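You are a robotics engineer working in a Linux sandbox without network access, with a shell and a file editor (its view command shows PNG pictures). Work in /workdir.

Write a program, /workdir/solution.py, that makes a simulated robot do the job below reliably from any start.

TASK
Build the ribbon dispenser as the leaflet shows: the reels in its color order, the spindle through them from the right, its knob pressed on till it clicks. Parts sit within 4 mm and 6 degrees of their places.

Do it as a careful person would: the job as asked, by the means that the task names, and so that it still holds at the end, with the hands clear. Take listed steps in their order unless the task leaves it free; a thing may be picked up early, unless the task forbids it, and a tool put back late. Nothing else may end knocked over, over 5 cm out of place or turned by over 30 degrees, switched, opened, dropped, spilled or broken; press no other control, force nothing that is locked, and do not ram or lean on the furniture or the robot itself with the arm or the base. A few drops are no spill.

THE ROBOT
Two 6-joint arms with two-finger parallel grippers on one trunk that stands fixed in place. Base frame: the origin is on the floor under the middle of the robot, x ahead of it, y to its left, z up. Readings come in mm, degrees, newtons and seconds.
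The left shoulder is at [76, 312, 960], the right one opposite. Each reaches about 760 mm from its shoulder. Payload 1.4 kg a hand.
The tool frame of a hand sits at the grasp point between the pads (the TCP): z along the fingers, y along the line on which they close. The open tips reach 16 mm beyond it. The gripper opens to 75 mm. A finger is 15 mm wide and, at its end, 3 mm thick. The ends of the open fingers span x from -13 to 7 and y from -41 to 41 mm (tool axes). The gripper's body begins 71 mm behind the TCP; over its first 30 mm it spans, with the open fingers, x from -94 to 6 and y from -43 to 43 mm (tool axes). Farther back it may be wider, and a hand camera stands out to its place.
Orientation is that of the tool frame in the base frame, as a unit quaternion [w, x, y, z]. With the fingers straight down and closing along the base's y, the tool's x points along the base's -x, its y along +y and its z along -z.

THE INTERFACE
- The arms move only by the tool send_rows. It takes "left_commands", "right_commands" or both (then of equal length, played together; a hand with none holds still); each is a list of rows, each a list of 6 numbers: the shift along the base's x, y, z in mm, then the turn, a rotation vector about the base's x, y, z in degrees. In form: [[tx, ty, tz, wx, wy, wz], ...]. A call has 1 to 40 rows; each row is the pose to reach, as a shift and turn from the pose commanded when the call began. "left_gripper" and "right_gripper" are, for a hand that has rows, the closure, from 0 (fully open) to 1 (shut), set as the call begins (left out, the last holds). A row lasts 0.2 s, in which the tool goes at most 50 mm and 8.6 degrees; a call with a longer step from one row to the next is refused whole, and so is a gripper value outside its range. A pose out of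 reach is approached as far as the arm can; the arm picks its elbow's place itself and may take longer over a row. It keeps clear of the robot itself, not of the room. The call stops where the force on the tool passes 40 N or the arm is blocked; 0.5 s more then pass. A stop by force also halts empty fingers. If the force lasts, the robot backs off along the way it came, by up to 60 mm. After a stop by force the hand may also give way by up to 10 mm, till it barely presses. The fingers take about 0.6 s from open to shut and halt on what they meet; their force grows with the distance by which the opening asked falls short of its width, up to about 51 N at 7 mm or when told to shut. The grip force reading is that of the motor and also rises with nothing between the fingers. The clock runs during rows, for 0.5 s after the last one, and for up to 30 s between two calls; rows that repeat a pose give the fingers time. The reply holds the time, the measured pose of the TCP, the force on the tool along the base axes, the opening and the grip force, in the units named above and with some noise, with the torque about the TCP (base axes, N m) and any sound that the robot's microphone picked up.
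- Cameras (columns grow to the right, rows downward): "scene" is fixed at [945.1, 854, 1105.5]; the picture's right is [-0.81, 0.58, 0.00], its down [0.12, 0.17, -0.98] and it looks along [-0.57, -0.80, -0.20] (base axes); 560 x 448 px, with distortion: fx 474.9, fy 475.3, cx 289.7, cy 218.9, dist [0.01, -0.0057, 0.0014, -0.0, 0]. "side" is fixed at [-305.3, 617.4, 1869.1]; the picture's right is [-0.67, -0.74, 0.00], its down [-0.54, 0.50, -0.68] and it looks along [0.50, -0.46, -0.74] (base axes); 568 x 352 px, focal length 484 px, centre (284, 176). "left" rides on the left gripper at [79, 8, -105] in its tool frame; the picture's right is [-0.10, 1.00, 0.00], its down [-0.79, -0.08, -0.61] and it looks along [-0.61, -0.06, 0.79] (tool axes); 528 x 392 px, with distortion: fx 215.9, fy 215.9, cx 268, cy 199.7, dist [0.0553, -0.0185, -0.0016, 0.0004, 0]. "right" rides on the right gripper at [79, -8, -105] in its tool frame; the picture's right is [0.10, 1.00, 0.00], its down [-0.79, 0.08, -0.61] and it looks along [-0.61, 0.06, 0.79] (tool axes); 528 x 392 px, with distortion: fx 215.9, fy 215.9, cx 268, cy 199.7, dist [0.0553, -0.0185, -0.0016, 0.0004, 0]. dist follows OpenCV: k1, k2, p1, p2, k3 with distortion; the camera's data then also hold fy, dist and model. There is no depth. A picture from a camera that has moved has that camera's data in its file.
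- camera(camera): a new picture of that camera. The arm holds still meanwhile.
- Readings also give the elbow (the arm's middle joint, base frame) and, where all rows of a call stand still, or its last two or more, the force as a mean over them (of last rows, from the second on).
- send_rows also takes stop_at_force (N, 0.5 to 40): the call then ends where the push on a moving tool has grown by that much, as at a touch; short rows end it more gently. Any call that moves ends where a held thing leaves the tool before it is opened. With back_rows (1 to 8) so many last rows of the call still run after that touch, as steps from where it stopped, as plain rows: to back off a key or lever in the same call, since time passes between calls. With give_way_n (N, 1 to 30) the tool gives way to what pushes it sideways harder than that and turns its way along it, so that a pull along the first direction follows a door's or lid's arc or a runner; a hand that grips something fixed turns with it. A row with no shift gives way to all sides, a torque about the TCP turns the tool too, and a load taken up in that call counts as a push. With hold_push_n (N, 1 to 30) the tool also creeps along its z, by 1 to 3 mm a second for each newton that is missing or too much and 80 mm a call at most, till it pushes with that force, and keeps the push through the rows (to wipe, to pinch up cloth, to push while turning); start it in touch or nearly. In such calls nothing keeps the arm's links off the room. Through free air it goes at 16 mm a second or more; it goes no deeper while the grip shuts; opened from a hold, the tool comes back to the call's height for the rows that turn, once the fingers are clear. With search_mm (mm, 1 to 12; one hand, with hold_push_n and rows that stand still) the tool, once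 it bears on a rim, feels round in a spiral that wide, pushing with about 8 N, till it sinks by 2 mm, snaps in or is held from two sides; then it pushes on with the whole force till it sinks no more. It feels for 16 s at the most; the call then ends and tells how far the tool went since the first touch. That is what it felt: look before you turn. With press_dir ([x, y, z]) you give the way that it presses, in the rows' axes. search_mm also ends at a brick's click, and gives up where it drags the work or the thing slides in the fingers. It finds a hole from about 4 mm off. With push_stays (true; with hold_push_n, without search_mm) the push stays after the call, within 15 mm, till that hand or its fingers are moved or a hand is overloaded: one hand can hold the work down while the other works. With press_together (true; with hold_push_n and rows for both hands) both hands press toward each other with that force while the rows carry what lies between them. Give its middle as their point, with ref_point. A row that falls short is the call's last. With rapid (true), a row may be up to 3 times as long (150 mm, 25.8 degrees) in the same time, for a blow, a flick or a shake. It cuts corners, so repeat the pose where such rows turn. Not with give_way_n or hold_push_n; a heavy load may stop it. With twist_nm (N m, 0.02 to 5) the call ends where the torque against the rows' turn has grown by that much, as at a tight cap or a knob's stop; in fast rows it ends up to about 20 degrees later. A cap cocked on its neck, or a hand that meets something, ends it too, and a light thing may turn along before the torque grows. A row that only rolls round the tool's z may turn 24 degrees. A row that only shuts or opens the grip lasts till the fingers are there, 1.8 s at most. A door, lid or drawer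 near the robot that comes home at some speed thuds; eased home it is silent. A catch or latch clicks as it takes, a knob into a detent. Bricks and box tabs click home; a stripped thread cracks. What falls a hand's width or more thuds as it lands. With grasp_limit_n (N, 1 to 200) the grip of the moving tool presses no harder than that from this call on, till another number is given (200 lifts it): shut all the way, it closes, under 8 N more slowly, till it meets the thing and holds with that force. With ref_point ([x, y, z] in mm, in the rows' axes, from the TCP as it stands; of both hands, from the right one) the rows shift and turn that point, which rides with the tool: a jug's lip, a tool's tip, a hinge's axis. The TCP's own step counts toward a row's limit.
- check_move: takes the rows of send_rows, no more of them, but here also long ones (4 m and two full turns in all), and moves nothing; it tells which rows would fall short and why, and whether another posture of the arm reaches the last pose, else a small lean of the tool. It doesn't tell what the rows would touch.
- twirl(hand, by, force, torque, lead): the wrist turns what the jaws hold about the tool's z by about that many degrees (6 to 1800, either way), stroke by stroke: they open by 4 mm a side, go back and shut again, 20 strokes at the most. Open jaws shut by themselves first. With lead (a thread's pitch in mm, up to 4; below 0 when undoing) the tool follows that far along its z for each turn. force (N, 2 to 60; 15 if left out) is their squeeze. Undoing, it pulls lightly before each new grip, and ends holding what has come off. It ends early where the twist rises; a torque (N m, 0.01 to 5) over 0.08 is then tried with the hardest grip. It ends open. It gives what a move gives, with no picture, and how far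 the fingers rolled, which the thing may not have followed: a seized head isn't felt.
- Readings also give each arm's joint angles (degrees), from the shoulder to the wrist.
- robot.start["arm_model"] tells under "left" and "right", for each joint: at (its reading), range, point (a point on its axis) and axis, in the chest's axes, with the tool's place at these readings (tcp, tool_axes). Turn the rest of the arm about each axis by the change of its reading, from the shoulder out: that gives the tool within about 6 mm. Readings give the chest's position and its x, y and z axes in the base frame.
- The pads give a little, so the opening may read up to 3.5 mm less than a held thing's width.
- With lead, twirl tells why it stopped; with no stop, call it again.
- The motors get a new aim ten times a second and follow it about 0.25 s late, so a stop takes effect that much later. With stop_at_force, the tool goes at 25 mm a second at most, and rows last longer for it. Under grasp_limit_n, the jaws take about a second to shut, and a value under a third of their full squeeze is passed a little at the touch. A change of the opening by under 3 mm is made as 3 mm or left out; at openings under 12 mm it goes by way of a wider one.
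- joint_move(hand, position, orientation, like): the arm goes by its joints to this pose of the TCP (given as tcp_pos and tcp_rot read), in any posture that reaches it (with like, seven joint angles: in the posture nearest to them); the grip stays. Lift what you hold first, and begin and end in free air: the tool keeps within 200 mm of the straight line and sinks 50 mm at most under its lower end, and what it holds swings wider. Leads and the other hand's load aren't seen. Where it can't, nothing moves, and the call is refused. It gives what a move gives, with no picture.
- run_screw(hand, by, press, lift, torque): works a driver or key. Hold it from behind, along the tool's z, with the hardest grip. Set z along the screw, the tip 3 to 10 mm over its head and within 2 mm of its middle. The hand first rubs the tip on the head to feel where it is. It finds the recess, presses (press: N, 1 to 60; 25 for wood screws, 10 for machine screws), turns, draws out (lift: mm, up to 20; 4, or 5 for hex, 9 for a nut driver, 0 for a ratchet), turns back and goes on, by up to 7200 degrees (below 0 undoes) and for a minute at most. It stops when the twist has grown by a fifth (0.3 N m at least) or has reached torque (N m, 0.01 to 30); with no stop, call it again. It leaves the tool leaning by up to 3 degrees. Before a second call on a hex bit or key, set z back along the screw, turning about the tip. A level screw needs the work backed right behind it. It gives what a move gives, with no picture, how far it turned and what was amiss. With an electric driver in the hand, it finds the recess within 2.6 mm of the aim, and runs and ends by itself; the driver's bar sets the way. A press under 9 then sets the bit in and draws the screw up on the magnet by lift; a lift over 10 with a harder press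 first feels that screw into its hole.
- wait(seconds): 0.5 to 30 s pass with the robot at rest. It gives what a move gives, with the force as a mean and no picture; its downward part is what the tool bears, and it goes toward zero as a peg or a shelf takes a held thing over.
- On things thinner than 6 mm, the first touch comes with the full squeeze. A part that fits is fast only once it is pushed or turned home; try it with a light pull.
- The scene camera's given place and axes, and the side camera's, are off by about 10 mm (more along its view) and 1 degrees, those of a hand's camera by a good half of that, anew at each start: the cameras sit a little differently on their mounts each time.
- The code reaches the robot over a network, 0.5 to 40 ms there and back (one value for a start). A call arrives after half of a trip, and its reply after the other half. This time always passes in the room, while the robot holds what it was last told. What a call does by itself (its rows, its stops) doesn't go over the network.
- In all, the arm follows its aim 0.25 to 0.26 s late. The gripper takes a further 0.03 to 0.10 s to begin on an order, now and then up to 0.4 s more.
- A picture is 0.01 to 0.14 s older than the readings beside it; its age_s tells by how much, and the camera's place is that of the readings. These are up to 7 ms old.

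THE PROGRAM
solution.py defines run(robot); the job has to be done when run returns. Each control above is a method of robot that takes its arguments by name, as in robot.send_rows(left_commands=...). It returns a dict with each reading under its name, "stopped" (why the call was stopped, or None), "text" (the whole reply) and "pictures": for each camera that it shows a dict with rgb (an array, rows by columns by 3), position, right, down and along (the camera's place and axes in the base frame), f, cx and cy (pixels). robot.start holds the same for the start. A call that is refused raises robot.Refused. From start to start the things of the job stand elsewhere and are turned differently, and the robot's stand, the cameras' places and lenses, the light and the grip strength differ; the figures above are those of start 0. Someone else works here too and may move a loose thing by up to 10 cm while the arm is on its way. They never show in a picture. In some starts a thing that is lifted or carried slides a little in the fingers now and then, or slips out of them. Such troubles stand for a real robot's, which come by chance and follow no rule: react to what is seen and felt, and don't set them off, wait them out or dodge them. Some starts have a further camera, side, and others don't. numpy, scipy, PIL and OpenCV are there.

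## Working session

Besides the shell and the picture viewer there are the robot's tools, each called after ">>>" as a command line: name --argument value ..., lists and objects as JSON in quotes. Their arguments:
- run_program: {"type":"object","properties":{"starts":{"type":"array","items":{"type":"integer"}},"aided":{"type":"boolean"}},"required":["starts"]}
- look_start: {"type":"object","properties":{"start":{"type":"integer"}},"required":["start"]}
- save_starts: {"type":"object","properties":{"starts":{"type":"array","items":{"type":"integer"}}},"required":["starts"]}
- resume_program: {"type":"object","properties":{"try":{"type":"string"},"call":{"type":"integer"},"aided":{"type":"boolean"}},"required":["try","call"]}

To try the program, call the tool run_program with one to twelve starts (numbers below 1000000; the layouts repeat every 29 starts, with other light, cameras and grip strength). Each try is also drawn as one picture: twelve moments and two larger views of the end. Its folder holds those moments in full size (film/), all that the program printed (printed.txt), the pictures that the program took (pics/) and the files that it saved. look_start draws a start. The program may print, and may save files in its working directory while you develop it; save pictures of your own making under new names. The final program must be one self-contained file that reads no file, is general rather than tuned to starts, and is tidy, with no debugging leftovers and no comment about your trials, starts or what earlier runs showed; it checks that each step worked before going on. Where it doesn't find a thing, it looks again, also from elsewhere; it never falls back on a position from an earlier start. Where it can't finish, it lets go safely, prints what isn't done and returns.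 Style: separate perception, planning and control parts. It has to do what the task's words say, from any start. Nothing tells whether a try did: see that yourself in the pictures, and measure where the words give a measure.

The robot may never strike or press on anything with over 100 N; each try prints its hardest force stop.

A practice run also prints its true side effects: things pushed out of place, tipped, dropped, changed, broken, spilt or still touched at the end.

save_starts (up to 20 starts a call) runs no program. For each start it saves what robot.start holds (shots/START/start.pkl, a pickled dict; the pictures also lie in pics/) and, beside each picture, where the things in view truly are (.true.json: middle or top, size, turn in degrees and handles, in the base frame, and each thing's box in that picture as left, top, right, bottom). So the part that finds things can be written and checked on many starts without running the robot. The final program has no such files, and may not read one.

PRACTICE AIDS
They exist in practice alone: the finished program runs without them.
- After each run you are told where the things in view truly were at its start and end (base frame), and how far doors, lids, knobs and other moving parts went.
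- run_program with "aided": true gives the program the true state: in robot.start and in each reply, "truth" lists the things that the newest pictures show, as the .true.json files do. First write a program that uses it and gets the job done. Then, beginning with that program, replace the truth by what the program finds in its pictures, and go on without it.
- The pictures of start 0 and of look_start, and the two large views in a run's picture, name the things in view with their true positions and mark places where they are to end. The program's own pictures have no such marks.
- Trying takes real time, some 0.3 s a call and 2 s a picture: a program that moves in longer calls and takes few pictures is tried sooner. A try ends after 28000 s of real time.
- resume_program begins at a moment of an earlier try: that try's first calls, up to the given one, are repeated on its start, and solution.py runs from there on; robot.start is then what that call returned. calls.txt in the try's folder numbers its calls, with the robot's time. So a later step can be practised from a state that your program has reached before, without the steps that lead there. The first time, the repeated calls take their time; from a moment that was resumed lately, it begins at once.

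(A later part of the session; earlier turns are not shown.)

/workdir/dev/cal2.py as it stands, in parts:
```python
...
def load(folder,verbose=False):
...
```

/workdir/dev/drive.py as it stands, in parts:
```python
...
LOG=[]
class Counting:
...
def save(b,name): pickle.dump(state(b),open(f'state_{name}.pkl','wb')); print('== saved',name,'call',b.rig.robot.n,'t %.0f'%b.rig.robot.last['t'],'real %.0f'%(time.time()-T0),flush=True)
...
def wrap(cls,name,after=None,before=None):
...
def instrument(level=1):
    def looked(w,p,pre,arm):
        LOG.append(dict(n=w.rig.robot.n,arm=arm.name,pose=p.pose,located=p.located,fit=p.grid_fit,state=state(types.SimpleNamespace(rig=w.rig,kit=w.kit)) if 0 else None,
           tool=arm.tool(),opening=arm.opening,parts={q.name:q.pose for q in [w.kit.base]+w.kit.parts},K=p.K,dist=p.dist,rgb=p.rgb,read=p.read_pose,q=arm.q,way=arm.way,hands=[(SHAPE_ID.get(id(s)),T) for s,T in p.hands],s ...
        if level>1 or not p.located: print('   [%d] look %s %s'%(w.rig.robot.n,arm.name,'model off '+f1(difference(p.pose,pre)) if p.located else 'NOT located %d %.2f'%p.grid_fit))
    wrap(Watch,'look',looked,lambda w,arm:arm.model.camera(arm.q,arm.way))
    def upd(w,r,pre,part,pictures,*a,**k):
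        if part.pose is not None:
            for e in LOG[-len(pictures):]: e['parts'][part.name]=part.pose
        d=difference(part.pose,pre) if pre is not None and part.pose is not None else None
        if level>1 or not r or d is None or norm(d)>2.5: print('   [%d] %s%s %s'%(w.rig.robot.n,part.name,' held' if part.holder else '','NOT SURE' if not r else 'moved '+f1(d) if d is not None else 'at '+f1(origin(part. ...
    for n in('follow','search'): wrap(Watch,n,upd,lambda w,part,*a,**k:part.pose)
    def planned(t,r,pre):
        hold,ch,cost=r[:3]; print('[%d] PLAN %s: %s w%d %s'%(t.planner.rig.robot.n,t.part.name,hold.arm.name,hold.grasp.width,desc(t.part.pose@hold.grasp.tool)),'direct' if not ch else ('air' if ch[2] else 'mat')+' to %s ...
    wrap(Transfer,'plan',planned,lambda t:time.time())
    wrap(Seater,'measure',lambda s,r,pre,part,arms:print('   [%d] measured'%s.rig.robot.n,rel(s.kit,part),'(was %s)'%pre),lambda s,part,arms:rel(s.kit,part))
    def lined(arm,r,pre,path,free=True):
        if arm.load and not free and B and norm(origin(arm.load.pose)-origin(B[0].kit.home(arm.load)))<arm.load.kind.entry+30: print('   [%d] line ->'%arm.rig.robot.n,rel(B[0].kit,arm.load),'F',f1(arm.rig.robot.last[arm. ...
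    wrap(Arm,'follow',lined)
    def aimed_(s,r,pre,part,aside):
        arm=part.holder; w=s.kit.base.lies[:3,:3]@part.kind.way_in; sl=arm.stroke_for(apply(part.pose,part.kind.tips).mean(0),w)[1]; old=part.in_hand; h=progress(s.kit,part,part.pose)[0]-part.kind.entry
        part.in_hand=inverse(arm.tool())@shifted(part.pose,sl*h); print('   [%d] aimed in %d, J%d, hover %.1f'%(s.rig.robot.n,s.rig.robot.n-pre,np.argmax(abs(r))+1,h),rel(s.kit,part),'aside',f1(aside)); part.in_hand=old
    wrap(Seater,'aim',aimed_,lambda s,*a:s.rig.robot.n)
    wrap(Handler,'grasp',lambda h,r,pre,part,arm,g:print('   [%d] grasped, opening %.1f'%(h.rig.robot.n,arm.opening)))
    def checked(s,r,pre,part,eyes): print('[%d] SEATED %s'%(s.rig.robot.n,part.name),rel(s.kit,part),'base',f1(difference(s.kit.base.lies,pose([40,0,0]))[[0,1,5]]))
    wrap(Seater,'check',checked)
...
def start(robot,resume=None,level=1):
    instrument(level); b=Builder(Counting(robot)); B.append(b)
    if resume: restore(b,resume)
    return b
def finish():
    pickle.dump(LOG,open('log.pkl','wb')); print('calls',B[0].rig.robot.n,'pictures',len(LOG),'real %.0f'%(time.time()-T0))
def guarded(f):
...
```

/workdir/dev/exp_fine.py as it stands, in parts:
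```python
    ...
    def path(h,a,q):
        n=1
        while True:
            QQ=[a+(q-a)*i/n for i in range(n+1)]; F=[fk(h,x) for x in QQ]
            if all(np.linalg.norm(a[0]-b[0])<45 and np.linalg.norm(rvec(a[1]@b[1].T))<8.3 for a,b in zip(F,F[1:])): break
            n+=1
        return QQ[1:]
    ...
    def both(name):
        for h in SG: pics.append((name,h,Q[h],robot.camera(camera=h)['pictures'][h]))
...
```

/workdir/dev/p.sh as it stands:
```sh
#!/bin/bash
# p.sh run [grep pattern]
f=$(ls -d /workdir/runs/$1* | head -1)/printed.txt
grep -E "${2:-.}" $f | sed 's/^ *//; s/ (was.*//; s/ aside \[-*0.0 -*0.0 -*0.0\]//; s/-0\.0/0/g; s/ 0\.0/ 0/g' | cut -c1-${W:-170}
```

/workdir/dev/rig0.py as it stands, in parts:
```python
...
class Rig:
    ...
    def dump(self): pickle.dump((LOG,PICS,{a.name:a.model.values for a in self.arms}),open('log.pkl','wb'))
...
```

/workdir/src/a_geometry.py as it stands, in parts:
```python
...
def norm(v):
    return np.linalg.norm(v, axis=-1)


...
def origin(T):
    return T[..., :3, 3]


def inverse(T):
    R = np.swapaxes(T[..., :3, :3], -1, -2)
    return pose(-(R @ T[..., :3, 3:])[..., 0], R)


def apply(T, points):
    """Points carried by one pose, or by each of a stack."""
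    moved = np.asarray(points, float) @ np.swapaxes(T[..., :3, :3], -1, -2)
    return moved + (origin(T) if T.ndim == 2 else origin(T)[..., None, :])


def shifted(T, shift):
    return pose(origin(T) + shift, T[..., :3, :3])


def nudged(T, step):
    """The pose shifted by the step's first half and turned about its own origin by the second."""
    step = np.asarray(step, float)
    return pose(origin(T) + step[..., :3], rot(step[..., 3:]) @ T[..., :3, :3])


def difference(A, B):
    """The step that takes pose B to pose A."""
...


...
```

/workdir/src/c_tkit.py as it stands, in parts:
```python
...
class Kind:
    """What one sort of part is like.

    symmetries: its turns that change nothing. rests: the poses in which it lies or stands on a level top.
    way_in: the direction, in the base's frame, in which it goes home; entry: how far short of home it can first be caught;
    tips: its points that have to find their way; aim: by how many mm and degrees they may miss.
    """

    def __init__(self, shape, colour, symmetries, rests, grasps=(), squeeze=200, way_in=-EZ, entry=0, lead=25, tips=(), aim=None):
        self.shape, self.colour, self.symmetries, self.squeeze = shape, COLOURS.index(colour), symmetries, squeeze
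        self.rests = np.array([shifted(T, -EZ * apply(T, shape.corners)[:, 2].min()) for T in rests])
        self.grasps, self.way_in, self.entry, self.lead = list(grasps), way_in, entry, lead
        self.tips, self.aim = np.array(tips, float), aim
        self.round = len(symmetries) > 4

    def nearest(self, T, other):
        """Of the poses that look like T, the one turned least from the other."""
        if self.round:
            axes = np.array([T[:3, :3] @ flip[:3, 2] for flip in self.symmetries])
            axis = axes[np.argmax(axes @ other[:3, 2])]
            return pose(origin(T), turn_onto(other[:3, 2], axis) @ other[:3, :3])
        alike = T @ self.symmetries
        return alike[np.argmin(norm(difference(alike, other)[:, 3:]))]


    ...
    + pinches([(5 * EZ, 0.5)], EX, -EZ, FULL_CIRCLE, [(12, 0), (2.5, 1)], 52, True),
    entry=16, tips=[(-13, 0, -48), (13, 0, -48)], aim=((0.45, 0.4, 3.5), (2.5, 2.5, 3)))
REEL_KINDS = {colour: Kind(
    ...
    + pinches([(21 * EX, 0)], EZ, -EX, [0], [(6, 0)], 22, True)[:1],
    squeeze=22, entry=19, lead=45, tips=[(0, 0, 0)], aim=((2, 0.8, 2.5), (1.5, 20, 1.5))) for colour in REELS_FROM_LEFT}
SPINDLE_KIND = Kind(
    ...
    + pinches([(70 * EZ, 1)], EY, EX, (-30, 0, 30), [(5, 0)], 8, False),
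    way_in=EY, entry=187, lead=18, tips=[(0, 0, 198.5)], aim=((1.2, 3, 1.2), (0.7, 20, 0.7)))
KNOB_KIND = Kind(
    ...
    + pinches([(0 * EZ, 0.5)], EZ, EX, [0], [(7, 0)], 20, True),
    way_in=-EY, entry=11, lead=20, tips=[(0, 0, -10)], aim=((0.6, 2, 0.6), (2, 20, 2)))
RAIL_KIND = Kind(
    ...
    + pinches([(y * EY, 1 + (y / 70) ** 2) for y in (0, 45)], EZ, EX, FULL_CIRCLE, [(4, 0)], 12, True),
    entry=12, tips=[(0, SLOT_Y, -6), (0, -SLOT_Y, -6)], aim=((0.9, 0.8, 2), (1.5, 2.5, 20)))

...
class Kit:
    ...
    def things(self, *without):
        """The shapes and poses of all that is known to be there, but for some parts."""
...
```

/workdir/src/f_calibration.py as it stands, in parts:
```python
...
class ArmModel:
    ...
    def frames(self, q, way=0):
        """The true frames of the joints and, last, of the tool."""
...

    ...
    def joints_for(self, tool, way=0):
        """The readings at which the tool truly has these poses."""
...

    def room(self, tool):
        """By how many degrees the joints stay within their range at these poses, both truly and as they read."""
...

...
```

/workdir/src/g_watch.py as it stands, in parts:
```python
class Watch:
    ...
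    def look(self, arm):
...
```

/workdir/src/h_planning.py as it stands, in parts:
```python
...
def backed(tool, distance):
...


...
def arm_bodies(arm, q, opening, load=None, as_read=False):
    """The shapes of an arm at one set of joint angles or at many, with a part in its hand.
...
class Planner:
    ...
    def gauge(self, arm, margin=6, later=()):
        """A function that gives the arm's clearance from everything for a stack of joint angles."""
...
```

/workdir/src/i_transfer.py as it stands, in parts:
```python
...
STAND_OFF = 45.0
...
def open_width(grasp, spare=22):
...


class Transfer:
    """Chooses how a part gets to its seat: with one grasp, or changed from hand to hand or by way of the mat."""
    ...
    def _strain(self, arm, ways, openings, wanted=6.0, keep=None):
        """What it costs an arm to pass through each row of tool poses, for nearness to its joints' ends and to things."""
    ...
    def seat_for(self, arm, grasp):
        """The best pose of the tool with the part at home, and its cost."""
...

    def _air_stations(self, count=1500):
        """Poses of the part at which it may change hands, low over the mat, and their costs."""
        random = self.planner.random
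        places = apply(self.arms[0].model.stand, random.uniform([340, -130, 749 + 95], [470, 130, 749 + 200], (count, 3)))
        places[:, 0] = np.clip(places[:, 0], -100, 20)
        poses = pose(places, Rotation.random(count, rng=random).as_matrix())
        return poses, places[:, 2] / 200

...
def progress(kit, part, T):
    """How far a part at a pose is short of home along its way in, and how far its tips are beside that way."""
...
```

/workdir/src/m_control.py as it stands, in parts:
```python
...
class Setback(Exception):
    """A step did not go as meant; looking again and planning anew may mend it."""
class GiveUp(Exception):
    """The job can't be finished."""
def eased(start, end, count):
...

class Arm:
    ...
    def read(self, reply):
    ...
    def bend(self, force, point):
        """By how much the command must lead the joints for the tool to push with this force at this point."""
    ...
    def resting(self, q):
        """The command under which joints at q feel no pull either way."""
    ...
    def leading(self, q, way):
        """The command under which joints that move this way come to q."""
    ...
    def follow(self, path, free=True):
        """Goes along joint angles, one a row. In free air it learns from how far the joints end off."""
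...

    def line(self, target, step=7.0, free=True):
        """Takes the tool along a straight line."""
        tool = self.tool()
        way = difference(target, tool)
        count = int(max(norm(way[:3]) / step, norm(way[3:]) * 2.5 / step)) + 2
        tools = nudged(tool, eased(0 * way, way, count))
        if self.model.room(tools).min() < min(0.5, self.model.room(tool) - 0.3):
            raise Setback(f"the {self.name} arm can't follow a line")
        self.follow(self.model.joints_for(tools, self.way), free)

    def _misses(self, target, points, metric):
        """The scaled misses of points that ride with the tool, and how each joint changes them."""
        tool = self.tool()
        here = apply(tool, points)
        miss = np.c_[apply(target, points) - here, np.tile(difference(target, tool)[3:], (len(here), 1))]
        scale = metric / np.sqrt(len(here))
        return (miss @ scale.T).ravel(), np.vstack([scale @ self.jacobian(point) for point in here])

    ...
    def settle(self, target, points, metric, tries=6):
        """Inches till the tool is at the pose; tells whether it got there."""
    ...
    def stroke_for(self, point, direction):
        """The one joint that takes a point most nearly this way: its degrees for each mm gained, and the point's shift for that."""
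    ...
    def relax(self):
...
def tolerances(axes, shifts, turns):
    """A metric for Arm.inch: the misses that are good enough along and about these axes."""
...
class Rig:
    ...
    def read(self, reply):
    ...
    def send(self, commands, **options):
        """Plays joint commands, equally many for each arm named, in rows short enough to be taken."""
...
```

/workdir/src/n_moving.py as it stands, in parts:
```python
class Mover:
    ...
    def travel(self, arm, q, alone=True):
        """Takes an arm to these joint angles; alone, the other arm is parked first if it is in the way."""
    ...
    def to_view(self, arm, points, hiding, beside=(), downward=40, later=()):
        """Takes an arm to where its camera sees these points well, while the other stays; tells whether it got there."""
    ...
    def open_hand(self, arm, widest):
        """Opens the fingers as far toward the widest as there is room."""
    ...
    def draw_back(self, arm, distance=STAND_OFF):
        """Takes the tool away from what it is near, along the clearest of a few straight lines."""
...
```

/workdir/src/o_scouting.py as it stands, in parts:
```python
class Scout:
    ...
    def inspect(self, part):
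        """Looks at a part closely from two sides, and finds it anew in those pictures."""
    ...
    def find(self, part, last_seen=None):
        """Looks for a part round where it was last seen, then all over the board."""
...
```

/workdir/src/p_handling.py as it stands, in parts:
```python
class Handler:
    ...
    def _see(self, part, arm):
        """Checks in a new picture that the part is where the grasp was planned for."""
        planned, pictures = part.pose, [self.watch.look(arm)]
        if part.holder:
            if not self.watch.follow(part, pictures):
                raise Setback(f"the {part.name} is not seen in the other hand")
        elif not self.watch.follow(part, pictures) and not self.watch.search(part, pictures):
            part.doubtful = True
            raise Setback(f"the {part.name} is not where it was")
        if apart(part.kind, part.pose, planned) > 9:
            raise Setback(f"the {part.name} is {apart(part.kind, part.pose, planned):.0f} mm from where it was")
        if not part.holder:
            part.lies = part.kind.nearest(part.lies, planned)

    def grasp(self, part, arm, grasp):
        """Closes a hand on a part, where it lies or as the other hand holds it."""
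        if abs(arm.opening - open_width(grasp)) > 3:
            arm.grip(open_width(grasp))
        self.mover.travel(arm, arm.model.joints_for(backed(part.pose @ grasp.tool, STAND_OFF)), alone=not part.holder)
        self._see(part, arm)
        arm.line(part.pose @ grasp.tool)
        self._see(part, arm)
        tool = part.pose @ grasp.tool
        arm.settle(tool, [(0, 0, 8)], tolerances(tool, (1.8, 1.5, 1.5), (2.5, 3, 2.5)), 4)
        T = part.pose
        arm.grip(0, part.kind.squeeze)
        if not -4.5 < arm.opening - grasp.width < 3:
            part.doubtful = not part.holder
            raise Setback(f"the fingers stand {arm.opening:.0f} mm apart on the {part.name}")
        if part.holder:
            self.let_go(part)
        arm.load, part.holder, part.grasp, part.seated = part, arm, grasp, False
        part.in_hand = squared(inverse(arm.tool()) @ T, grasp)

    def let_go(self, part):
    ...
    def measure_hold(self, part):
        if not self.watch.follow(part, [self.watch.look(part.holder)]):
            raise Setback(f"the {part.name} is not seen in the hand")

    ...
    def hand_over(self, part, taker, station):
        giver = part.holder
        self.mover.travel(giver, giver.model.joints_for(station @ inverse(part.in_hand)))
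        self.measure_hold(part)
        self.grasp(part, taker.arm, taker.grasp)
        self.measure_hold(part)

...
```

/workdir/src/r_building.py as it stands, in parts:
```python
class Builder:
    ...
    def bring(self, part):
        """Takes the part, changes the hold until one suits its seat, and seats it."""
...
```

>>> resume_program --try "016_start5" --call 54 --aided true

```text
start 5: the program ran to its end; ended at 319 s after 155 calls; force stops 0; side effects: ribbon post is still touched; picture: runs/020_start5/film.png
truly, at the start (base frame, mm): dispenser base middle [455.0, 10.0, 771.0], turned -90.0 degrees; end post middle [505.0, 210.0, 799.0], turned -90.0 degrees; end post middle [505.0, 290.0, 799.0], turned -90.0 degrees; ribbon reel middle [403.0, -187.0, 760.0], turned 33.0 degrees; ribbon reel middle [341.0, 388.0, 760.0], turned -65.0 degrees; ribbon reel middle [398.0, -378.0, 760.0], turned 34.0 degrees; ribbon reel middle [299.0, 225.0, 760.0], turned 7.0 degrees; ribbon reel middle [410.0, 260.0, 760.0], turned -122.0 degrees; reel spindle middle [309.0, 5.0, 765.0], turned -180.0 degrees; top rail middle [586.0, -310.0, 758.0], turned -172.0 degrees; spindle knob middle [278.0, -223.0, 759.0], turned -18.0 degrees; ribbon dispenser board middle [415.0, 10.0, 752.0], turned -90.0 degrees
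truly, at the end (base frame, mm): dispenser base middle [455.0, 10.0, 771.0], turned -90.0 degrees; end post middle [459.0, -75.0, 841.0], turned -90.0 degrees; end post middle [505.0, 290.0, 799.0], turned -90.0 degrees; ribbon reel middle [403.0, -187.0, 760.0], turned 33.0 degrees; ribbon reel middle [341.0, 388.0, 760.0], turned -65.0 degrees; ribbon reel middle [398.0, -378.0, 760.0], turned 34.0 degrees; ribbon reel middle [299.0, 225.0, 760.0], turned 7.0 degrees; ribbon reel middle [410.0, 260.0, 760.0], turned -122.0 degrees; reel spindle middle [309.0, 5.0, 765.0], turned -180.0 degrees; top rail middle [586.0, -310.0, 758.0], turned -172.0 degrees; spindle knob middle [278.0, -223.0, 759.0], turned -18.0 degrees; ribbon dispenser board middle [415.0, 10.0, 752.0], turned -90.0 degrees; ribbon dispenser leaflet middle [735.0, 37.0, 873.0], turned -97.0 degrees
-0.2 0.3 0.4] aside [-0.0 0.0 0.0]
   [158] line -> tips [-0.5 0.6 14.4 -0.5 0.8 14.0] turn [0.3 0.9 0.4] F [0.3 -1.4 -1.1]
   [159] line -> tips [2.0 -2.7 24.7 2.0 -2.5 24.7] turn [-0.6 0.0 0.4] F [0.7 -0.6 -0.8]
   [160] aimed in 1, J2, hover 7.3 tips [-0.1 -0.4 16.0 -0.1 -0.3 16.0] turn [-0.5 0.1 0.3] aside [0.1 -0.3 -0.0]
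   [161] line -> tips [-0.8 0.2 12.3 -0.8 0.4 11.9] turn [0.4 0.9 0.4] F [-0.9 2.0 -0.5]
ENTERED 22
   [162] line -> tips [2.1 -1.7 38.0 2.1 -1.8 38.2] turn [-0.4 -0.4 -0.2] F [3.3 -4.1 0.3]
   [173] aimed in 11, J2, hover 5.7 tips [0.2 0.7 16.0 0.2 -0.3 16.0] turn [0.4 0.0 -2.2] aside [-0.0 -0.0 -0.0]
   [175] measured tips [2.3 -0.5 21.8 2.3 -1.4 22.0] turn [0.4 -0.3 -2.1] (was tips [1.5 -0.8 21.7 1.5 -1.8 21.7] turn [0.4 0.0 -2.2])
   [185] aimed in 10, J2, hover 6.5 tips [-0.5 -0.4 16.0 -0.5 -0.4 16.0] turn [-0.5 -0.2 -0.0] aside [-0.0 -0.0 -0.0]
   [186] line -> tips [-0.3 0.1 14.7 -0.3 0.1 14.6] turn [0.1 0.3 0.1] F [-2.9 4.2 -1.2]
   [187] line -> tips [2.1 -2.8 23.8 2.1 -2.8 24.0] turn [-0.7 -0.4 0.1] F [2.0 -2.1 -0.2]
   [188] aimed in 1, J2, hover 7.1 tips [-0.4 0.3 15.9 -0.4 -0.0 16.1] turn [-0.2 -0.3 -0.9] aside [-0.4 -0.1 0.0]
   [189] line -> tips [-0.4 0.5 10.7 -0.4 0.1 10.5] turn [0.5 0.4 -0.8] F [-1.8 1.6 -0.8]
ENTERED 27
   [190] line -> tips [-1.9 2.6 30.5 -1.9 2.7 30.4] turn [0.5 0.4 0.3] F [5.2 -7.0 0.5]
   [192] aimed in 2, J2, hover 5.7 tips [0.1 0.3 16.1 0.1 0.2 15.9] turn [0.4 0.3 -0.2] aside [0.0 0.0 -0.0]
   [194] measured tips [0.8 -1.1 22.0 0.8 -1.4 21.9] turn [0.3 0.4 -0.5] (was tips [1.4 -1.3 21.7 1.4 -1.4 21.6] turn [0.4 0.3 -0.2])
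   [200] aimed in 6, J2, hover 5.3 tips [0.0 0.1 16.1 0.0 0.1 15.9] turn [0.3 0.3 -0.0] aside [0.0 0.0 -0.0]
   [201] line -> tips [-0.4 0.9 12.2 -0.4 0.9 11.7] turn [0.9 0.9 -0.0] F [-1.9 2.3 -1.8]
ENTERED 11
   [202] line -> tips [-0.2 0.3 34.0 -0.2 0.3 34.0] turn [-0.1 -0.0 -0.0] F [1.4 -2.5 -0.3]
   [204] aimed in 2, J2, hover 6.2 tips [0.0 0.1 16.0 0.0 0.0 16.0] turn [-0.3 -0.1 -0.2] aside [-0.0 -0.0 0.0]
   [206] measured tips [1.2 -2.1 21.7 1.2 -2.2 21.7] turn [-0.2 -0.0 -0.1] (was tips [1.4 -1.5 22.2 1.4 -1.6 22.3] turn [-0.3 -0.1 -0.2])
   [207] aimed in 1, J2, hover 5.7 tips [-0.0 0.0 16.0 -0.0 -0.2 16.0] turn [0.0 -0.1 -0.5] aside [-0.0 -0.0 0.0]
   [208] line -> tips [-0.9 0.4 11.9 -0.9 0.2 11.6] turn [0.7 0.6 -0.5] F [-2.1 2.2 -1.5]
ENTERED 6
   [209] line -> tips [1.8 -4.1 38.5 1.8 -4.1 38.7] turn [-0.9 -0.6 0.0] F [-2.6 4.1 -1.1]
calls 209 pictures 19 real 163
```

```bash
cd /workdir; dev/p.sh 020 | head -70 | sed 's/turn \[.*\] F/F/'
```

```text
[57] measured tips [-3.2 1.6 37.9 -3.2 1.4 37.5] turn [0.2 0.9 -0.4]
[61] measured tips [2.3 0.4 23.6 2.3 0.5 23.7] turn [0 -0.3 0.2]
== saved near call 61 t 122 real 11
2
[71] aimed in 10, J2, hover 5.6 tips [-0.1 -0.2 16.0 -0.1 0.4 16.0] turn [-0.7 0.1 1.4]
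[73] measured tips [1.7 -2.0 21.4 1.7 -1.5 21.5] turn [-0.9 -0.3 1.2]
[75] aimed in 2, J2, hover 5.4 tips [-0.3 -0.2 15.9 -0.3 0 16.1] turn [-0.6 -0.3 0.5]
[76] line -> tips [-0.5 0 13.1 -0.5 0.2 12.9] F [-2.9 4.9 -0.8]
ENTERED 15
[77] line -> tips [0.4 0.4 0.8 0.4 0.5 0.8] F [3.7 -5.0 2.4]
[79] measured tips [0.1 0.4 0.7 0.1 0.4 0.7] turn [0.0 0.1 0.1]
[80] line -> tips [0.4 -0.5 32.7 0.4 -0.4 32.7] F [2.5 -3.6 -0.6]
[91] aimed in 11, J2, hover 4.8 tips [0.6 0.4 16.0 0.6 -0.2 16.0] turn [0.4 -0.2 -1.3]
[93] measured tips [2.1 -0.5 21.1 2.0 -1.1 21.1] turn [0.3 -0.1 -1.4]
[103] aimed in 10, J2, hover 4.2 tips [0.4 0.7 16.0 0.4 -0.1 16.0] turn [0.4 0.1 -1.8]
[104] line -> tips [-0.5 0.8 14.0 -0.5 0 13.7] F [-6.1 6.7 -1.8]
[105] line -> tips [0.1 0.6 15.0 0 -0.3 14.8] F [1.7 -1.5 -1.1]
[112] aimed in 7, J2, hover 4.8 tips [-0.5 0.1 16.0 -0.5 0.3 16.0] turn [-0.4 0.1 0.5] aside [-0.4 0.5 0]
[113] line -> tips [-0.7 0.5 10.3 -0.7 0.8 10.0] F [0.7 -0.7 -0.6]
ENTERED 33
[114] line -> tips [-0.5 1.0 31.2 -0.5 0.9 31.2] F [0.9 -0.3 -1.2]
[125] aimed in 11, J2, hover 5.3 tips [-0.3 0.4 16.1 -0.3 -0.6 15.9] turn [0.5 0.3 -2.1]
[127] measured tips [0.7 -1.3 21.5 0.7 -2.3 21.3] turn [0.4 0.5 -2.1]
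[137] aimed in 10, J2, hover 5.9 tips [-0.2 0.2 16.1 -0.2 -0.5 15.9] turn [0.2 0.5 -1.4]
[138] line -> tips [-0.6 0.7 13.0 -0.6 0 12.5] F [1.2 -0.4 -1.8]
ENTERED 24
[139] line -> tips [-1.9 3.1 31.0 -1.9 3.1 30.8] F [-2.2 2.4 -1.8]
[150] aimed in 11, J2, hover 7.1 tips [0.3 0.6 16.0 0.3 1.2 16.0] turn [-0.5 -0.1 1.5]
[152] measured tips [2.5 -2.0 23.1 2.5 -1.2 23.2] turn [-0.6 -0.2 1.7]
[157] aimed in 5, J2, hover 5.3 tips [-0.3 0.1 16.1 -0.3 0.3 15.9] turn [-0.2 0.3 0.4]
[158] line -> tips [-0.5 0.6 14.4 -0.5 0.8 14.0] F [0.3 -1.4 -1.1]
[159] line -> tips [2.0 -2.7 24.7 2.0 -2.5 24.7] F [0.7 -0.6 -0.8]
[160] aimed in 1, J2, hover 7.3 tips [-0.1 -0.4 16.0 -0.1 -0.3 16.0] turn [-0.5 0.1 0.3] aside [0.1 -0.3 0]
[161] line -> tips [-0.8 0.2 12.3 -0.8 0.4 11.9] F [-0.9 2.0 -0.5]
ENTERED 22
[162] line -> tips [2.1 -1.7 38.0 2.1 -1.8 38.2] F [3.3 -4.1 0.3]
[173] aimed in 11, J2, hover 5.7 tips [0.2 0.7 16.0 0.2 -0.3 16.0] turn [0.4 0 -2.2]
[175] measured tips [2.3 -0.5 21.8 2.3 -1.4 22.0] turn [0.4 -0.3 -2.1]
[185] aimed in 10, J2, hover 6.5 tips [-0.5 -0.4 16.0 -0.5 -0.4 16.0] turn [-0.5 -0.2 0]
[186] line -> tips [-0.3 0.1 14.7 -0.3 0.1 14.6] F [-2.9 4.2 -1.2]
[187] line -> tips [2.1 -2.8 23.8 2.1 -2.8 24.0] F [2.0 -2.1 -0.2]
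[188] aimed in 1, J2, hover 7.1 tips [-0.4 0.3 15.9 -0.4 0 16.1] turn [-0.2 -0.3 -0.9] aside [-0.4 -0.1 0]
[189] line -> tips [-0.4 0.5 10.7 -0.4 0.1 10.5] F [-1.8 1.6 -0.8]
ENTERED 27
[190] line -> tips [-1.9 2.6 30.5 -1.9 2.7 30.4] F [5.2 -7.0 0.5]
[192] aimed in 2, J2, hover 5.7 tips [0.1 0.3 16.1 0.1 0.2 15.9] turn [0.4 0.3 -0.2]
[194] measured tips [0.8 -1.1 22.0 0.8 -1.4 21.9] turn [0.3 0.4 -0.5]
[200] aimed in 6, J2, hover 5.3 tips [0.0 0.1 16.1 0 0.1 15.9] turn [0.3 0.3 0]
[201] line -> tips [-0.4 0.9 12.2 -0.4 0.9 11.7] F [-1.9 2.3 -1.8]
ENTERED 11
[202] line -> tips [-0.2 0.3 34.0 -0.2 0.3 34.0] F [1.4 -2.5 -0.3]
[204] aimed in 2, J2, hover 6.2 tips [0.0 0.1 16.0 0 0 16.0] turn [-0.3 -0.1 -0.2]
[206] measured tips [1.2 -2.1 21.7 1.2 -2.2 21.7] turn [-0.2 0 -0.1]
[207] aimed in 1, J2, hover 5.7 tips [0 0 16.0 0 -0.2 16.0] turn [0.0 -0.1 -0.5]
[208] line -> tips [-0.9 0.4 11.9 -0.9 0.2 11.6] F [-2.1 2.2 -1.5]
ENTERED 6
[209] line -> tips [1.8 -4.1 38.5 1.8 -4.1 38.7] F [-2.6 4.1 -1.1]
calls 209 pictures 19 real 163
```

```bash
cd /workdir; python3 - <<'EOF'
p='/workdir/src/c_tkit.py'; s=open(p).read()
s=s.replace("way_in: the direction, in the base's frame, in which it goes home; entry: how far short of home it can first be caught;",
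"way_in: the direction, in the base's frame, in which it goes home; mouths: how far short of home it can be caught on a rim;")
s=s.replace("way_in=-EZ, entry=0, lead=25","way_in=-EZ, mouths=(0,), lead=25").replace("self.grasps, self.way_in, self.entry, self.lead = list(grasps), way_in, entry, lead","self.grasps, self.way_in, self.mouths, self.entry, self.lead = list(grasps), way_in, mouths, mouths[0], lead")
s=s.replace("entry=16,","mouths=(16,),").replace("entry=19,","mouths=(19,),").replace("entry=187,","mouths=(187.5, 23.5),").replace("entry=11,","mouths=(11,),").replace("entry=12,","mouths=(12,),")
s=s.replace("aim=((2, 0.8, 2.5), (1.5, 20, 1.5))","aim=((1.5, 0.7, 3.5), (1.5, 20, 1.5))").replace("aim=((1.2, 3, 1.2), (0.7, 20, 0.7))","aim=((0.9, 3.5, 0.9), (0.8, 20, 0.8))").replace("aim=((0.6, 2, 0.6), (2, 20, 2))","aim=((0.6, 3.5, 0.6), (2.5, 20, 2.5))").replace("aim=((0.9, 0.8, 2), (1.5, 2.5, 20))","aim=((0.9, 0.8, 3.5), (1.2, 2.5, 20))")
open(p,'w').write(s)
p='/workdir/src/m_control.py'; s=open(p).read()
old=s[s.index("    def line(self"):s.index("    def _misses")]
new='''    def straight(self, start, target, step):
        """Joint angles along a straight line of the tool."""
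        way = difference(target, start)
        tools = nudged(start, eased(0 * way, way, int(max(norm(way[:3]) / step, norm(way[3:]) * 2.5 / step)) + 2))
        if self.model.room(tools).min() < min(0.5, self.model.room(start) - 0.3):
            raise Setback(f"the {self.name} arm can't follow a line")
        return self.model.joints_for(tools, self.way)

    def line(self, target, step=7.0, free=True):
        self.follow(self.straight(self.tool(), target, step), free)

'''
s=s.replace(old,new); open(p,'w').write(s)
EOF
cat > src/q_seating.py <<'EOF'
class Seater:
    """Puts a held part into its seat, watched by both hand cameras."""

    HOVER = 5.0
    PRESS_FORCES = (3, 6, 9, 12, 15, 18, 22, 26, 30, 34)

    def __init__(self, handler):
        self.handler, self.mover, self.watch, self.planner = handler, handler.mover, handler.watch, handler.planner
        self.rig, self.kit = handler.rig, handler.kit

    def way_in(self, part):
        return self.kit.base.lies[:3, :3] @ part.kind.way_in

    def short(self, part):
        return progress(self.kit, part, part.pose)[0]

    def goal(self, part, short):
        """The tool's pose with the part on its way in, so far short of home."""
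        home = part.kind.nearest(self.kit.home(part), part.pose)
        return shifted(home, -short * self.way_in(part)) @ inverse(part.in_hand)

    def measure(self, part, eyes):
        pictures = [self.watch.look(arm) for arm in eyes]
        for thing in (self.kit.base, part):
            if not self.watch.follow(thing, pictures):
                thing.doubtful = True
                raise Setback(f"the {thing.name} is not seen where it should be")

    def come_near(self, part):
        """Carries the part to before its seat, and the other hand's camera to where it sees both. Gives the arms that look."""
        arm, kind = part.holder, part.kind
        other = self.rig.other(arm)
        tool, _ = Transfer(self.planner, part).seat_for(arm, part.grasp._replace(tool=inverse(part.in_hand)))
        self.mover.travel(arm, arm.model.joints_for(shifted(tool, -self.way_in(part) * (kind.entry + kind.lead))))
        self.measure(part, [arm])
        arm.line(self.goal(part, kind.entry + 10))
        points = apply(part.pose, np.vstack([part.shape.skin[::1 + len(part.shape.skin) // 20], kind.tips.repeat(3, 0)]))
        hiding = self.kit.things(part) + [body[:2] for body in arm_bodies(arm, arm.q, arm.opening)]
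        later = arm.model.joints_for(np.array([self.goal(part, -10), self.goal(part, kind.entry / 2), backed(self.goal(part, 0), STAND_OFF)]))
        eyes = [arm] + [other] * self.mover.to_view(other, points, hiding, [origin(arm.tool() @ arm.model.mount)], 35, later)
        self.measure(part, eyes)
        return eyes

    def aim(self, part, mouth, aside):
        """Brings the part to where a stroke of one joint takes it into a mouth; gives that stroke for each mm."""
        arm, kind, way_in = part.holder, part.kind, self.way_in(part)
        stroke, slant = arm.stroke_for(apply(part.pose, kind.tips).mean(0), way_in)
        target = shifted(self.goal(part, mouth), aside - self.HOVER * slant)
        metric = tolerances(self.kit.base.lies, *kind.aim)
        metric[:3, :3] = metric[:3, :3] @ (np.eye(3) + np.outer(way_in - slant, way_in))
        if norm(difference(target, arm.tool()) * [1, 1, 1, 2, 2, 2]) > 8:
            arm.line(target, free=mouth == kind.entry)
        arm.settle(target, apply(part.in_hand, kind.tips), metric, 10)
        return stroke

    def enter(self, part, eyes, mouth):
        """Finds the way into a mouth; where the part lands on its rim it is drawn back and aimed anew, a little to one side."""
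        arm, kind = part.holder, part.kind
        for attempt in range(9):
            aside = self.planner.random.normal(size=3) * kind.aim[0] * (kind.way_in == 0) * (attempt % 3 > 0)
            if attempt % 3 == 0:
                self.aim(part, mouth, aside)
                self.measure(part, eyes)
            stroke = self.aim(part, mouth, aside)
            inside = arm.q + stroke * (self.short(part) - mouth + 1.5)
            onward = arm.straight(arm.model.frames(inside, arm.way)[6], self.goal(part, mouth - 9), 4)
            arm.follow([*eased(arm.q, inside, 4), inside, *onward], free=False)
            if self.short(part) < mouth - 4:
                return
            arm.line(self.goal(part, mouth + self.HOVER), free=False)
        raise Setback(f"the {part.name} does not find its way in")

    def push_home(self, part):
        for beyond in (1, 4, 8):
            part.holder.line(self.goal(part, -beyond), step=4, free=False)
            if self.short(part) < 1.5:
                break

    def back_up(self, arm):
        """Takes hold of the spindle's head, so that the knob has something to be pressed against."""
        spindle = self.kit.spindle
        self.handler.grasp(spindle, arm, Transfer(self.planner, spindle).hold_in_seat(arm), alone=False)
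        arm.relax()

    def press(self, knob):
        """Presses knob and spindle together, harder and harder, until the knob clicks."""
        way = self.way_in(knob)
        pushes = {knob.holder: way, self.kit.spindle.holder: -way}
        starts = {arm: (arm.q, arm.bend(push, origin(arm.load.pose)), origin(arm.load.pose)) for arm, push in pushes.items()}
        self.rig.heard, last = "", 0
        for force in self.PRESS_FORCES:
            ramp = np.linspace(last, force, 4)[[1, 2, 3, 3]]
            self.rig.send({arm: [arm.leading(q, np.clip(2 * bend, -1, 1)) + f * bend for f in ramp] for arm, (q, bend, _) in starts.items()})
            last = force
            if "click" in self.rig.heard or max(norm(origin(arm.load.pose) - place) for arm, (_, _, place) in starts.items()) > 15:
                break
        self.rig.send({arm: np.linspace(arm.command, arm.resting(arm.q), 5)[1:] for arm in starts})
        if "click" not in self.rig.heard:
            raise Setback("the knob does not click")

    def seat(self, part):
        eyes = self.come_near(part)
        if part is self.kit.knob:
            self.back_up(self.rig.other(part.holder))
            self.enter(part, eyes[:1], part.kind.entry)
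            self.press(part)
            self.handler.let_go(self.kit.spindle)
            self.kit.spindle.seated = True
        else:
            for mouth in part.kind.mouths:
                self.enter(part, eyes, mouth)
            self.push_home(part)
        self.handler.let_go(part)
        self.check(part, eyes)

    def check(self, part, eyes):
        pictures = [self.watch.look(arm) for arm in eyes]
        self.watch.follow(self.kit.base, pictures)
        part.doubtful = not self.watch.follow(part, pictures)
        part.seated = not part.doubtful and in_seat(self.kit, part)
        if not part.seated:
            raise Setback(f"the {part.name} is not seen in its seat")
EOF
python3 - <<'EOF'
p='/workdir/src/i_transfer.py'; s=open(p).read()
s=s.replace('''    def _air_stations(''','''    def hold_in_seat(self, arm):
        """The best grasp for one arm on the part where it lies, without taking it away."""
        tools = self.part.lies @ np.array([grasp.tool for grasp in self.grasps])
        costs = self._strain(arm, np.stack([tools, backed(tools, STAND_OFF)], 1), np.array([open_width(grasp) for grasp in self.grasps]))
        costs += [grasp.cost for grasp in self.grasps] + 2 * (1 - tools[:, :3, 2] @ self.part.lies[:3, 2])
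        if not np.isfinite(costs).any():
            raise Setback(f"the {self.part.name} can't be held in its seat")
        return self.grasps[np.argmin(costs)]

    def _air_stations(''')
s+='''

def in_seat(kit, part):
    short, aside = progress(kit, part, part.lies)
    return abs(short) < 2.5 and aside < 3 and norm(difference(part.kind.nearest(kit.home(part), part.lies), part.lies)[3:]) < 5


'''
open(p,'w').write(s)
p='/workdir/src/p_handling.py'; s=open(p).read()
s=s.replace("def grasp(self, part, arm, grasp):","def grasp(self, part, arm, grasp, alone=True):").replace("alone=not part.holder)","alone)").replace("self.grasp(part, taker.arm, taker.grasp)","self.grasp(part, taker.arm, taker.grasp, alone=False)")
s=s.replace('''            raise Setback(f"the {part.name} is not seen in the hand")''','''            part.doubtful = True
            raise Setback(f"the {part.name} is not seen in the hand")''')
open(p,'w').write(s)
p='/workdir/src/r_building.py'; s=open(p).read()
s+='''
    def recover(self):
        """After a setback: notes what the hands still hold, and takes them into free air."""
        for arm in self.rig.arms:
            part = arm.load
            if part and arm.opening < part.grasp.width - 4.5:
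                part.lies, part.doubtful, part.holder, arm.load = part.pose, True, None, None
            if arm.load is self.kit.spindle and self.kit.knob.holder:
                self.handler.let_go(arm.load)
            elif not arm.load and arm.opening < 70:
                self.mover.open_hand(arm, arm.opening + 30)
            if self.planner.gauge(arm)(arm.q[None])[0] < 8:
                self.mover.draw_back(arm)

    def refresh(self, part):
        """Makes sure of where the base and the part are."""
        for thing in (self.kit.base, part):
            if not thing.holder and (thing.lies is None or thing.doubtful and not self.scout.inspect(thing)):
                self.scout.find(thing, thing.lies)
            thing.doubtful = False
        part.seated = not part.holder and in_seat(self.kit, part)

    def fit(self, part):
        for attempt in range(6):
            try:
                if attempt:
                    self.recover()
                self.refresh(part)
                if not part.seated:
                    self.bring(part)
                return
            except Setback as setback:
                print(f"{part.name}: {setback}")
        raise GiveUp(f"the {part.name} is not fitted")
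'''
open(p,'w').write(s)
p='/workdir/dev/drive.py'; s=open(p).read()
s=s.replace("def aimed_(s,r,pre,part,aside):","def aimed_(s,r,pre,part,mouth,aside):").replace("h=progress(s.kit,part,part.pose)[0]-part.kind.entry","h=progress(s.kit,part,part.pose)[0]-mouth")
s=s.replace("lambda h,r,pre,part,arm,g:print(","lambda h,r,pre,part,arm,g,**k:print(")
s=s.replace("    wrap(Arm,'follow',lined)\n","""    wrap(Arm,'follow',lined)
    wrap(Arm,'follow',lambda a,r,pre,path,free=True:MOVES.append(dict(pre,name=a.name,n=a.rig.robot.n,path=np.array(path),end=a.q,free=free,load=bool(a.load))),lambda a,*x,**k:dict(start=a.q,way=a.way,lag=a.lag.copy()))
""").replace("LOG=[]","LOG=[]; MOVES=[]").replace("pickle.dump(LOG,open('log.pkl','wb'));","pickle.dump(LOG,open('log.pkl','wb')); pickle.dump(MOVES,open('moves.pkl','wb'));")
open(p,'w').write(s)
EOF
cat > solution.py <<'EOF'
import sys
sys.path.insert(0,'/workdir/dev')
from drive import *
@guarded
def run(robot):
    b=start(robot,'/workdir/runs/015_start5/state_0.pkl',level=1)
    for k,part in list(enumerate(b.kit.parts))[1:5]:
        b.fit(part); save(b,str(k))
EOF
python3 -c "import solution"
```

```text
(no output)
```

>>> resume_program --try "015_start5" --call 117 --aided true

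```text
start 5: the program ran to its end; ended at 830 s after 296 calls; force stops 0; side effects: none; picture: runs/021_start5/film.png
truly, at the start (base frame, mm): dispenser base middle [455.0, 10.0, 771.0], turned -90.0 degrees; end post middle [505.0, 210.0, 799.0], turned -90.0 degrees; end post middle [505.0, 290.0, 799.0], turned -90.0 degrees; ribbon reel middle [403.0, -187.0, 760.0], turned 33.0 degrees; ribbon reel middle [341.0, 388.0, 760.0], turned -65.0 degrees; ribbon reel middle [398.0, -378.0, 760.0], turned 34.0 degrees; ribbon reel middle [299.0, 225.0, 760.0], turned 7.0 degrees; ribbon reel middle [410.0, 260.0, 760.0], turned -122.0 degrees; reel spindle middle [309.0, 5.0, 765.0], turned -180.0 degrees; top rail middle [586.0, -310.0, 758.0], turned -172.0 degrees; spindle knob middle [278.0, -223.0, 759.0], turned -18.0 degrees; ribbon dispenser board middle [415.0, 10.0, 752.0], turned -90.0 degrees
truly, at the end (base frame, mm): dispenser base middle [452.0, 11.0, 771.0], turned -88.0 degrees; end post middle [381.0, -73.0, 782.0], turned -89.0 degrees; end post middle [450.0, 93.0, 805.0], turned -88.0 degrees; ribbon reel middle [450.0, 67.0, 803.0], turned -2.0 degrees; ribbon reel middle [452.0, 40.0, 802.0], turned 1.0 degrees; ribbon reel middle [452.0, 10.0, 802.0], turned -178.0 degrees; ribbon reel middle [299.0, 225.0, 760.0], turned 7.0 degrees; ribbon reel middle [410.0, 260.0, 760.0], turned -122.0 degrees; reel spindle middle [309.0, 5.0, 765.0], turned -180.0 degrees; top rail middle [586.0, -309.0, 757.0], turned -173.0 degrees; spindle knob middle [278.0, -223.0, 759.0], turned -18.0 degrees; ribbon dispenser board middle [415.0, 10.0, 752.0], turned -90.0 degrees; ribbon dispenser leaflet middle [735.0,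 37.0, 873.0], turned -97.0 degrees
grasped, opening 55.1
   [340] grasped, opening 21.8
[341] PLAN yellow reel: right w22 yaw43 tilt59 direct cost 1.7  0.1s
   [345] yellow reel held moved [-3.4 -0.3 0.0 1.0 0.0 -0.0]
   [345] measured tips [-5.6 -1.3 61.5] turn [0.9 -0.0 0.0] (was tips [-2.1 -0.4 61.4] turn [-0.2 -0.0 0.1])
   [349] yellow reel held NOT SURE
yellow reel: the yellow reel is not seen where it should be
[349] PLAN yellow reel: right w22 yaw1 tilt45 direct cost 2.4  0.1s
   [352] yellow reel held moved [4.7 0.3 0.6 -0.6 -0.0 -0.3]
   [352] measured tips [2.7 1.9 61.5] turn [-0.8 0.0 0.2] (was tips [-0.9 0.4 61.0] turn [-0.2 0.0 0.1])
   [356] yellow reel held moved [-2.5 -0.8 -1.1 0.1 -0.0 -1.7]
   [356] measured tips [-3.5 -1.1 25.1] turn [-0.1 -0.0 -1.9] (was tips [-1.0 -0.2 26.2] turn [-0.3 -0.0 -0.1])
   [361] aimed in 5, J2, hover 5.2 tips [1.2 -0.2 19.0] turn [-0.6 -0.0 -0.5] aside [-0.0 -0.0 -0.0]
   [363] measured tips [2.4 0.2 24.7] turn [-0.7 -0.0 -0.6] (was tips [2.1 0.8 24.2] turn [-0.6 -0.0 -0.5])
   [364] aimed in 1, J2, hover 5.3 tips [0.4 0.3 19.0] turn [-0.5 0.0 -0.0] aside [-0.0 -0.0 -0.0]
   [365] line -> tips [-0.6 -1.1 7.6] turn [-0.3 -0.0 -0.1] F [0.1 0.3 -1.2]
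   [366] line -> tips [-0.2 -1.5 4.4] turn [-0.2 0.0 -0.1] F [-1.8 -2.3 1.0]
   [367] line -> tips [0.0 -0.7 1.0] turn [0.0 0.0 -0.1] F [0.9 0.6 0.7]
[372] SEATED yellow reel tips [-0.8 0.0 1.1] turn [-0.3 -0.0 0.5] base [-2.3 0.7 1.8]
== saved 3 call 372 t 741 real 556
[372] PLAN blue reel: right w56 yaw-37 tilt0 air to left w22 at [-40.6 -84.1 101.3] cost 3.7  1.2s
   [380] grasped, opening 55.1
   [393] grasped, opening 21.8
[394] PLAN blue reel: left w22 yaw-52 tilt48 direct cost 1.2  0.1s
   [398] measured tips [-1.2 2.2 62.5] turn [0.7 -0.0 0.1] (was tips [-1.4 0.9 62.6] turn [0.7 -0.0 -0.1])
   [402] measured tips [0.9 -1.2 28.5] turn [-0.5 0.0 0.2] (was tips [-0.6 -0.3 28.6] turn [-0.1 -0.0 0.0])
   [404] aimed in 2, J2, hover 5.4 tips [0.5 0.1 19.0] turn [-0.2 -0.0 -0.7] aside [0.0 0.0 -0.0]
   [406] measured tips [1.8 -1.0 24.3] turn [-0.4 0.0 -0.6] (was tips [1.6 -0.9 24.4] turn [-0.2 -0.0 -0.7])
   [406] aimed in 0, J2, hover 5.3 tips [0.6 -0.0 19.0] turn [-0.4 0.0 -0.6] aside [0.0 0.0 -0.0]
   [407] line -> tips [-0.1 0.3 10.1] turn [0.0 -0.0 0.0] F [2.5 -2.2 0.6]
   [408] line -> tips [0.5 0.3 -0.7] turn [-0.0 -0.0 0.1] F [-0.4 0.1 0.2]
[413] SEATED blue reel tips [0.0 -0.7 -0.1] turn [0.0 0.0 -0.1] base [-2.3 1.0 1.7]
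== saved 4 call 413 t 830 real 611
calls 413 pictures 77 real 611
```

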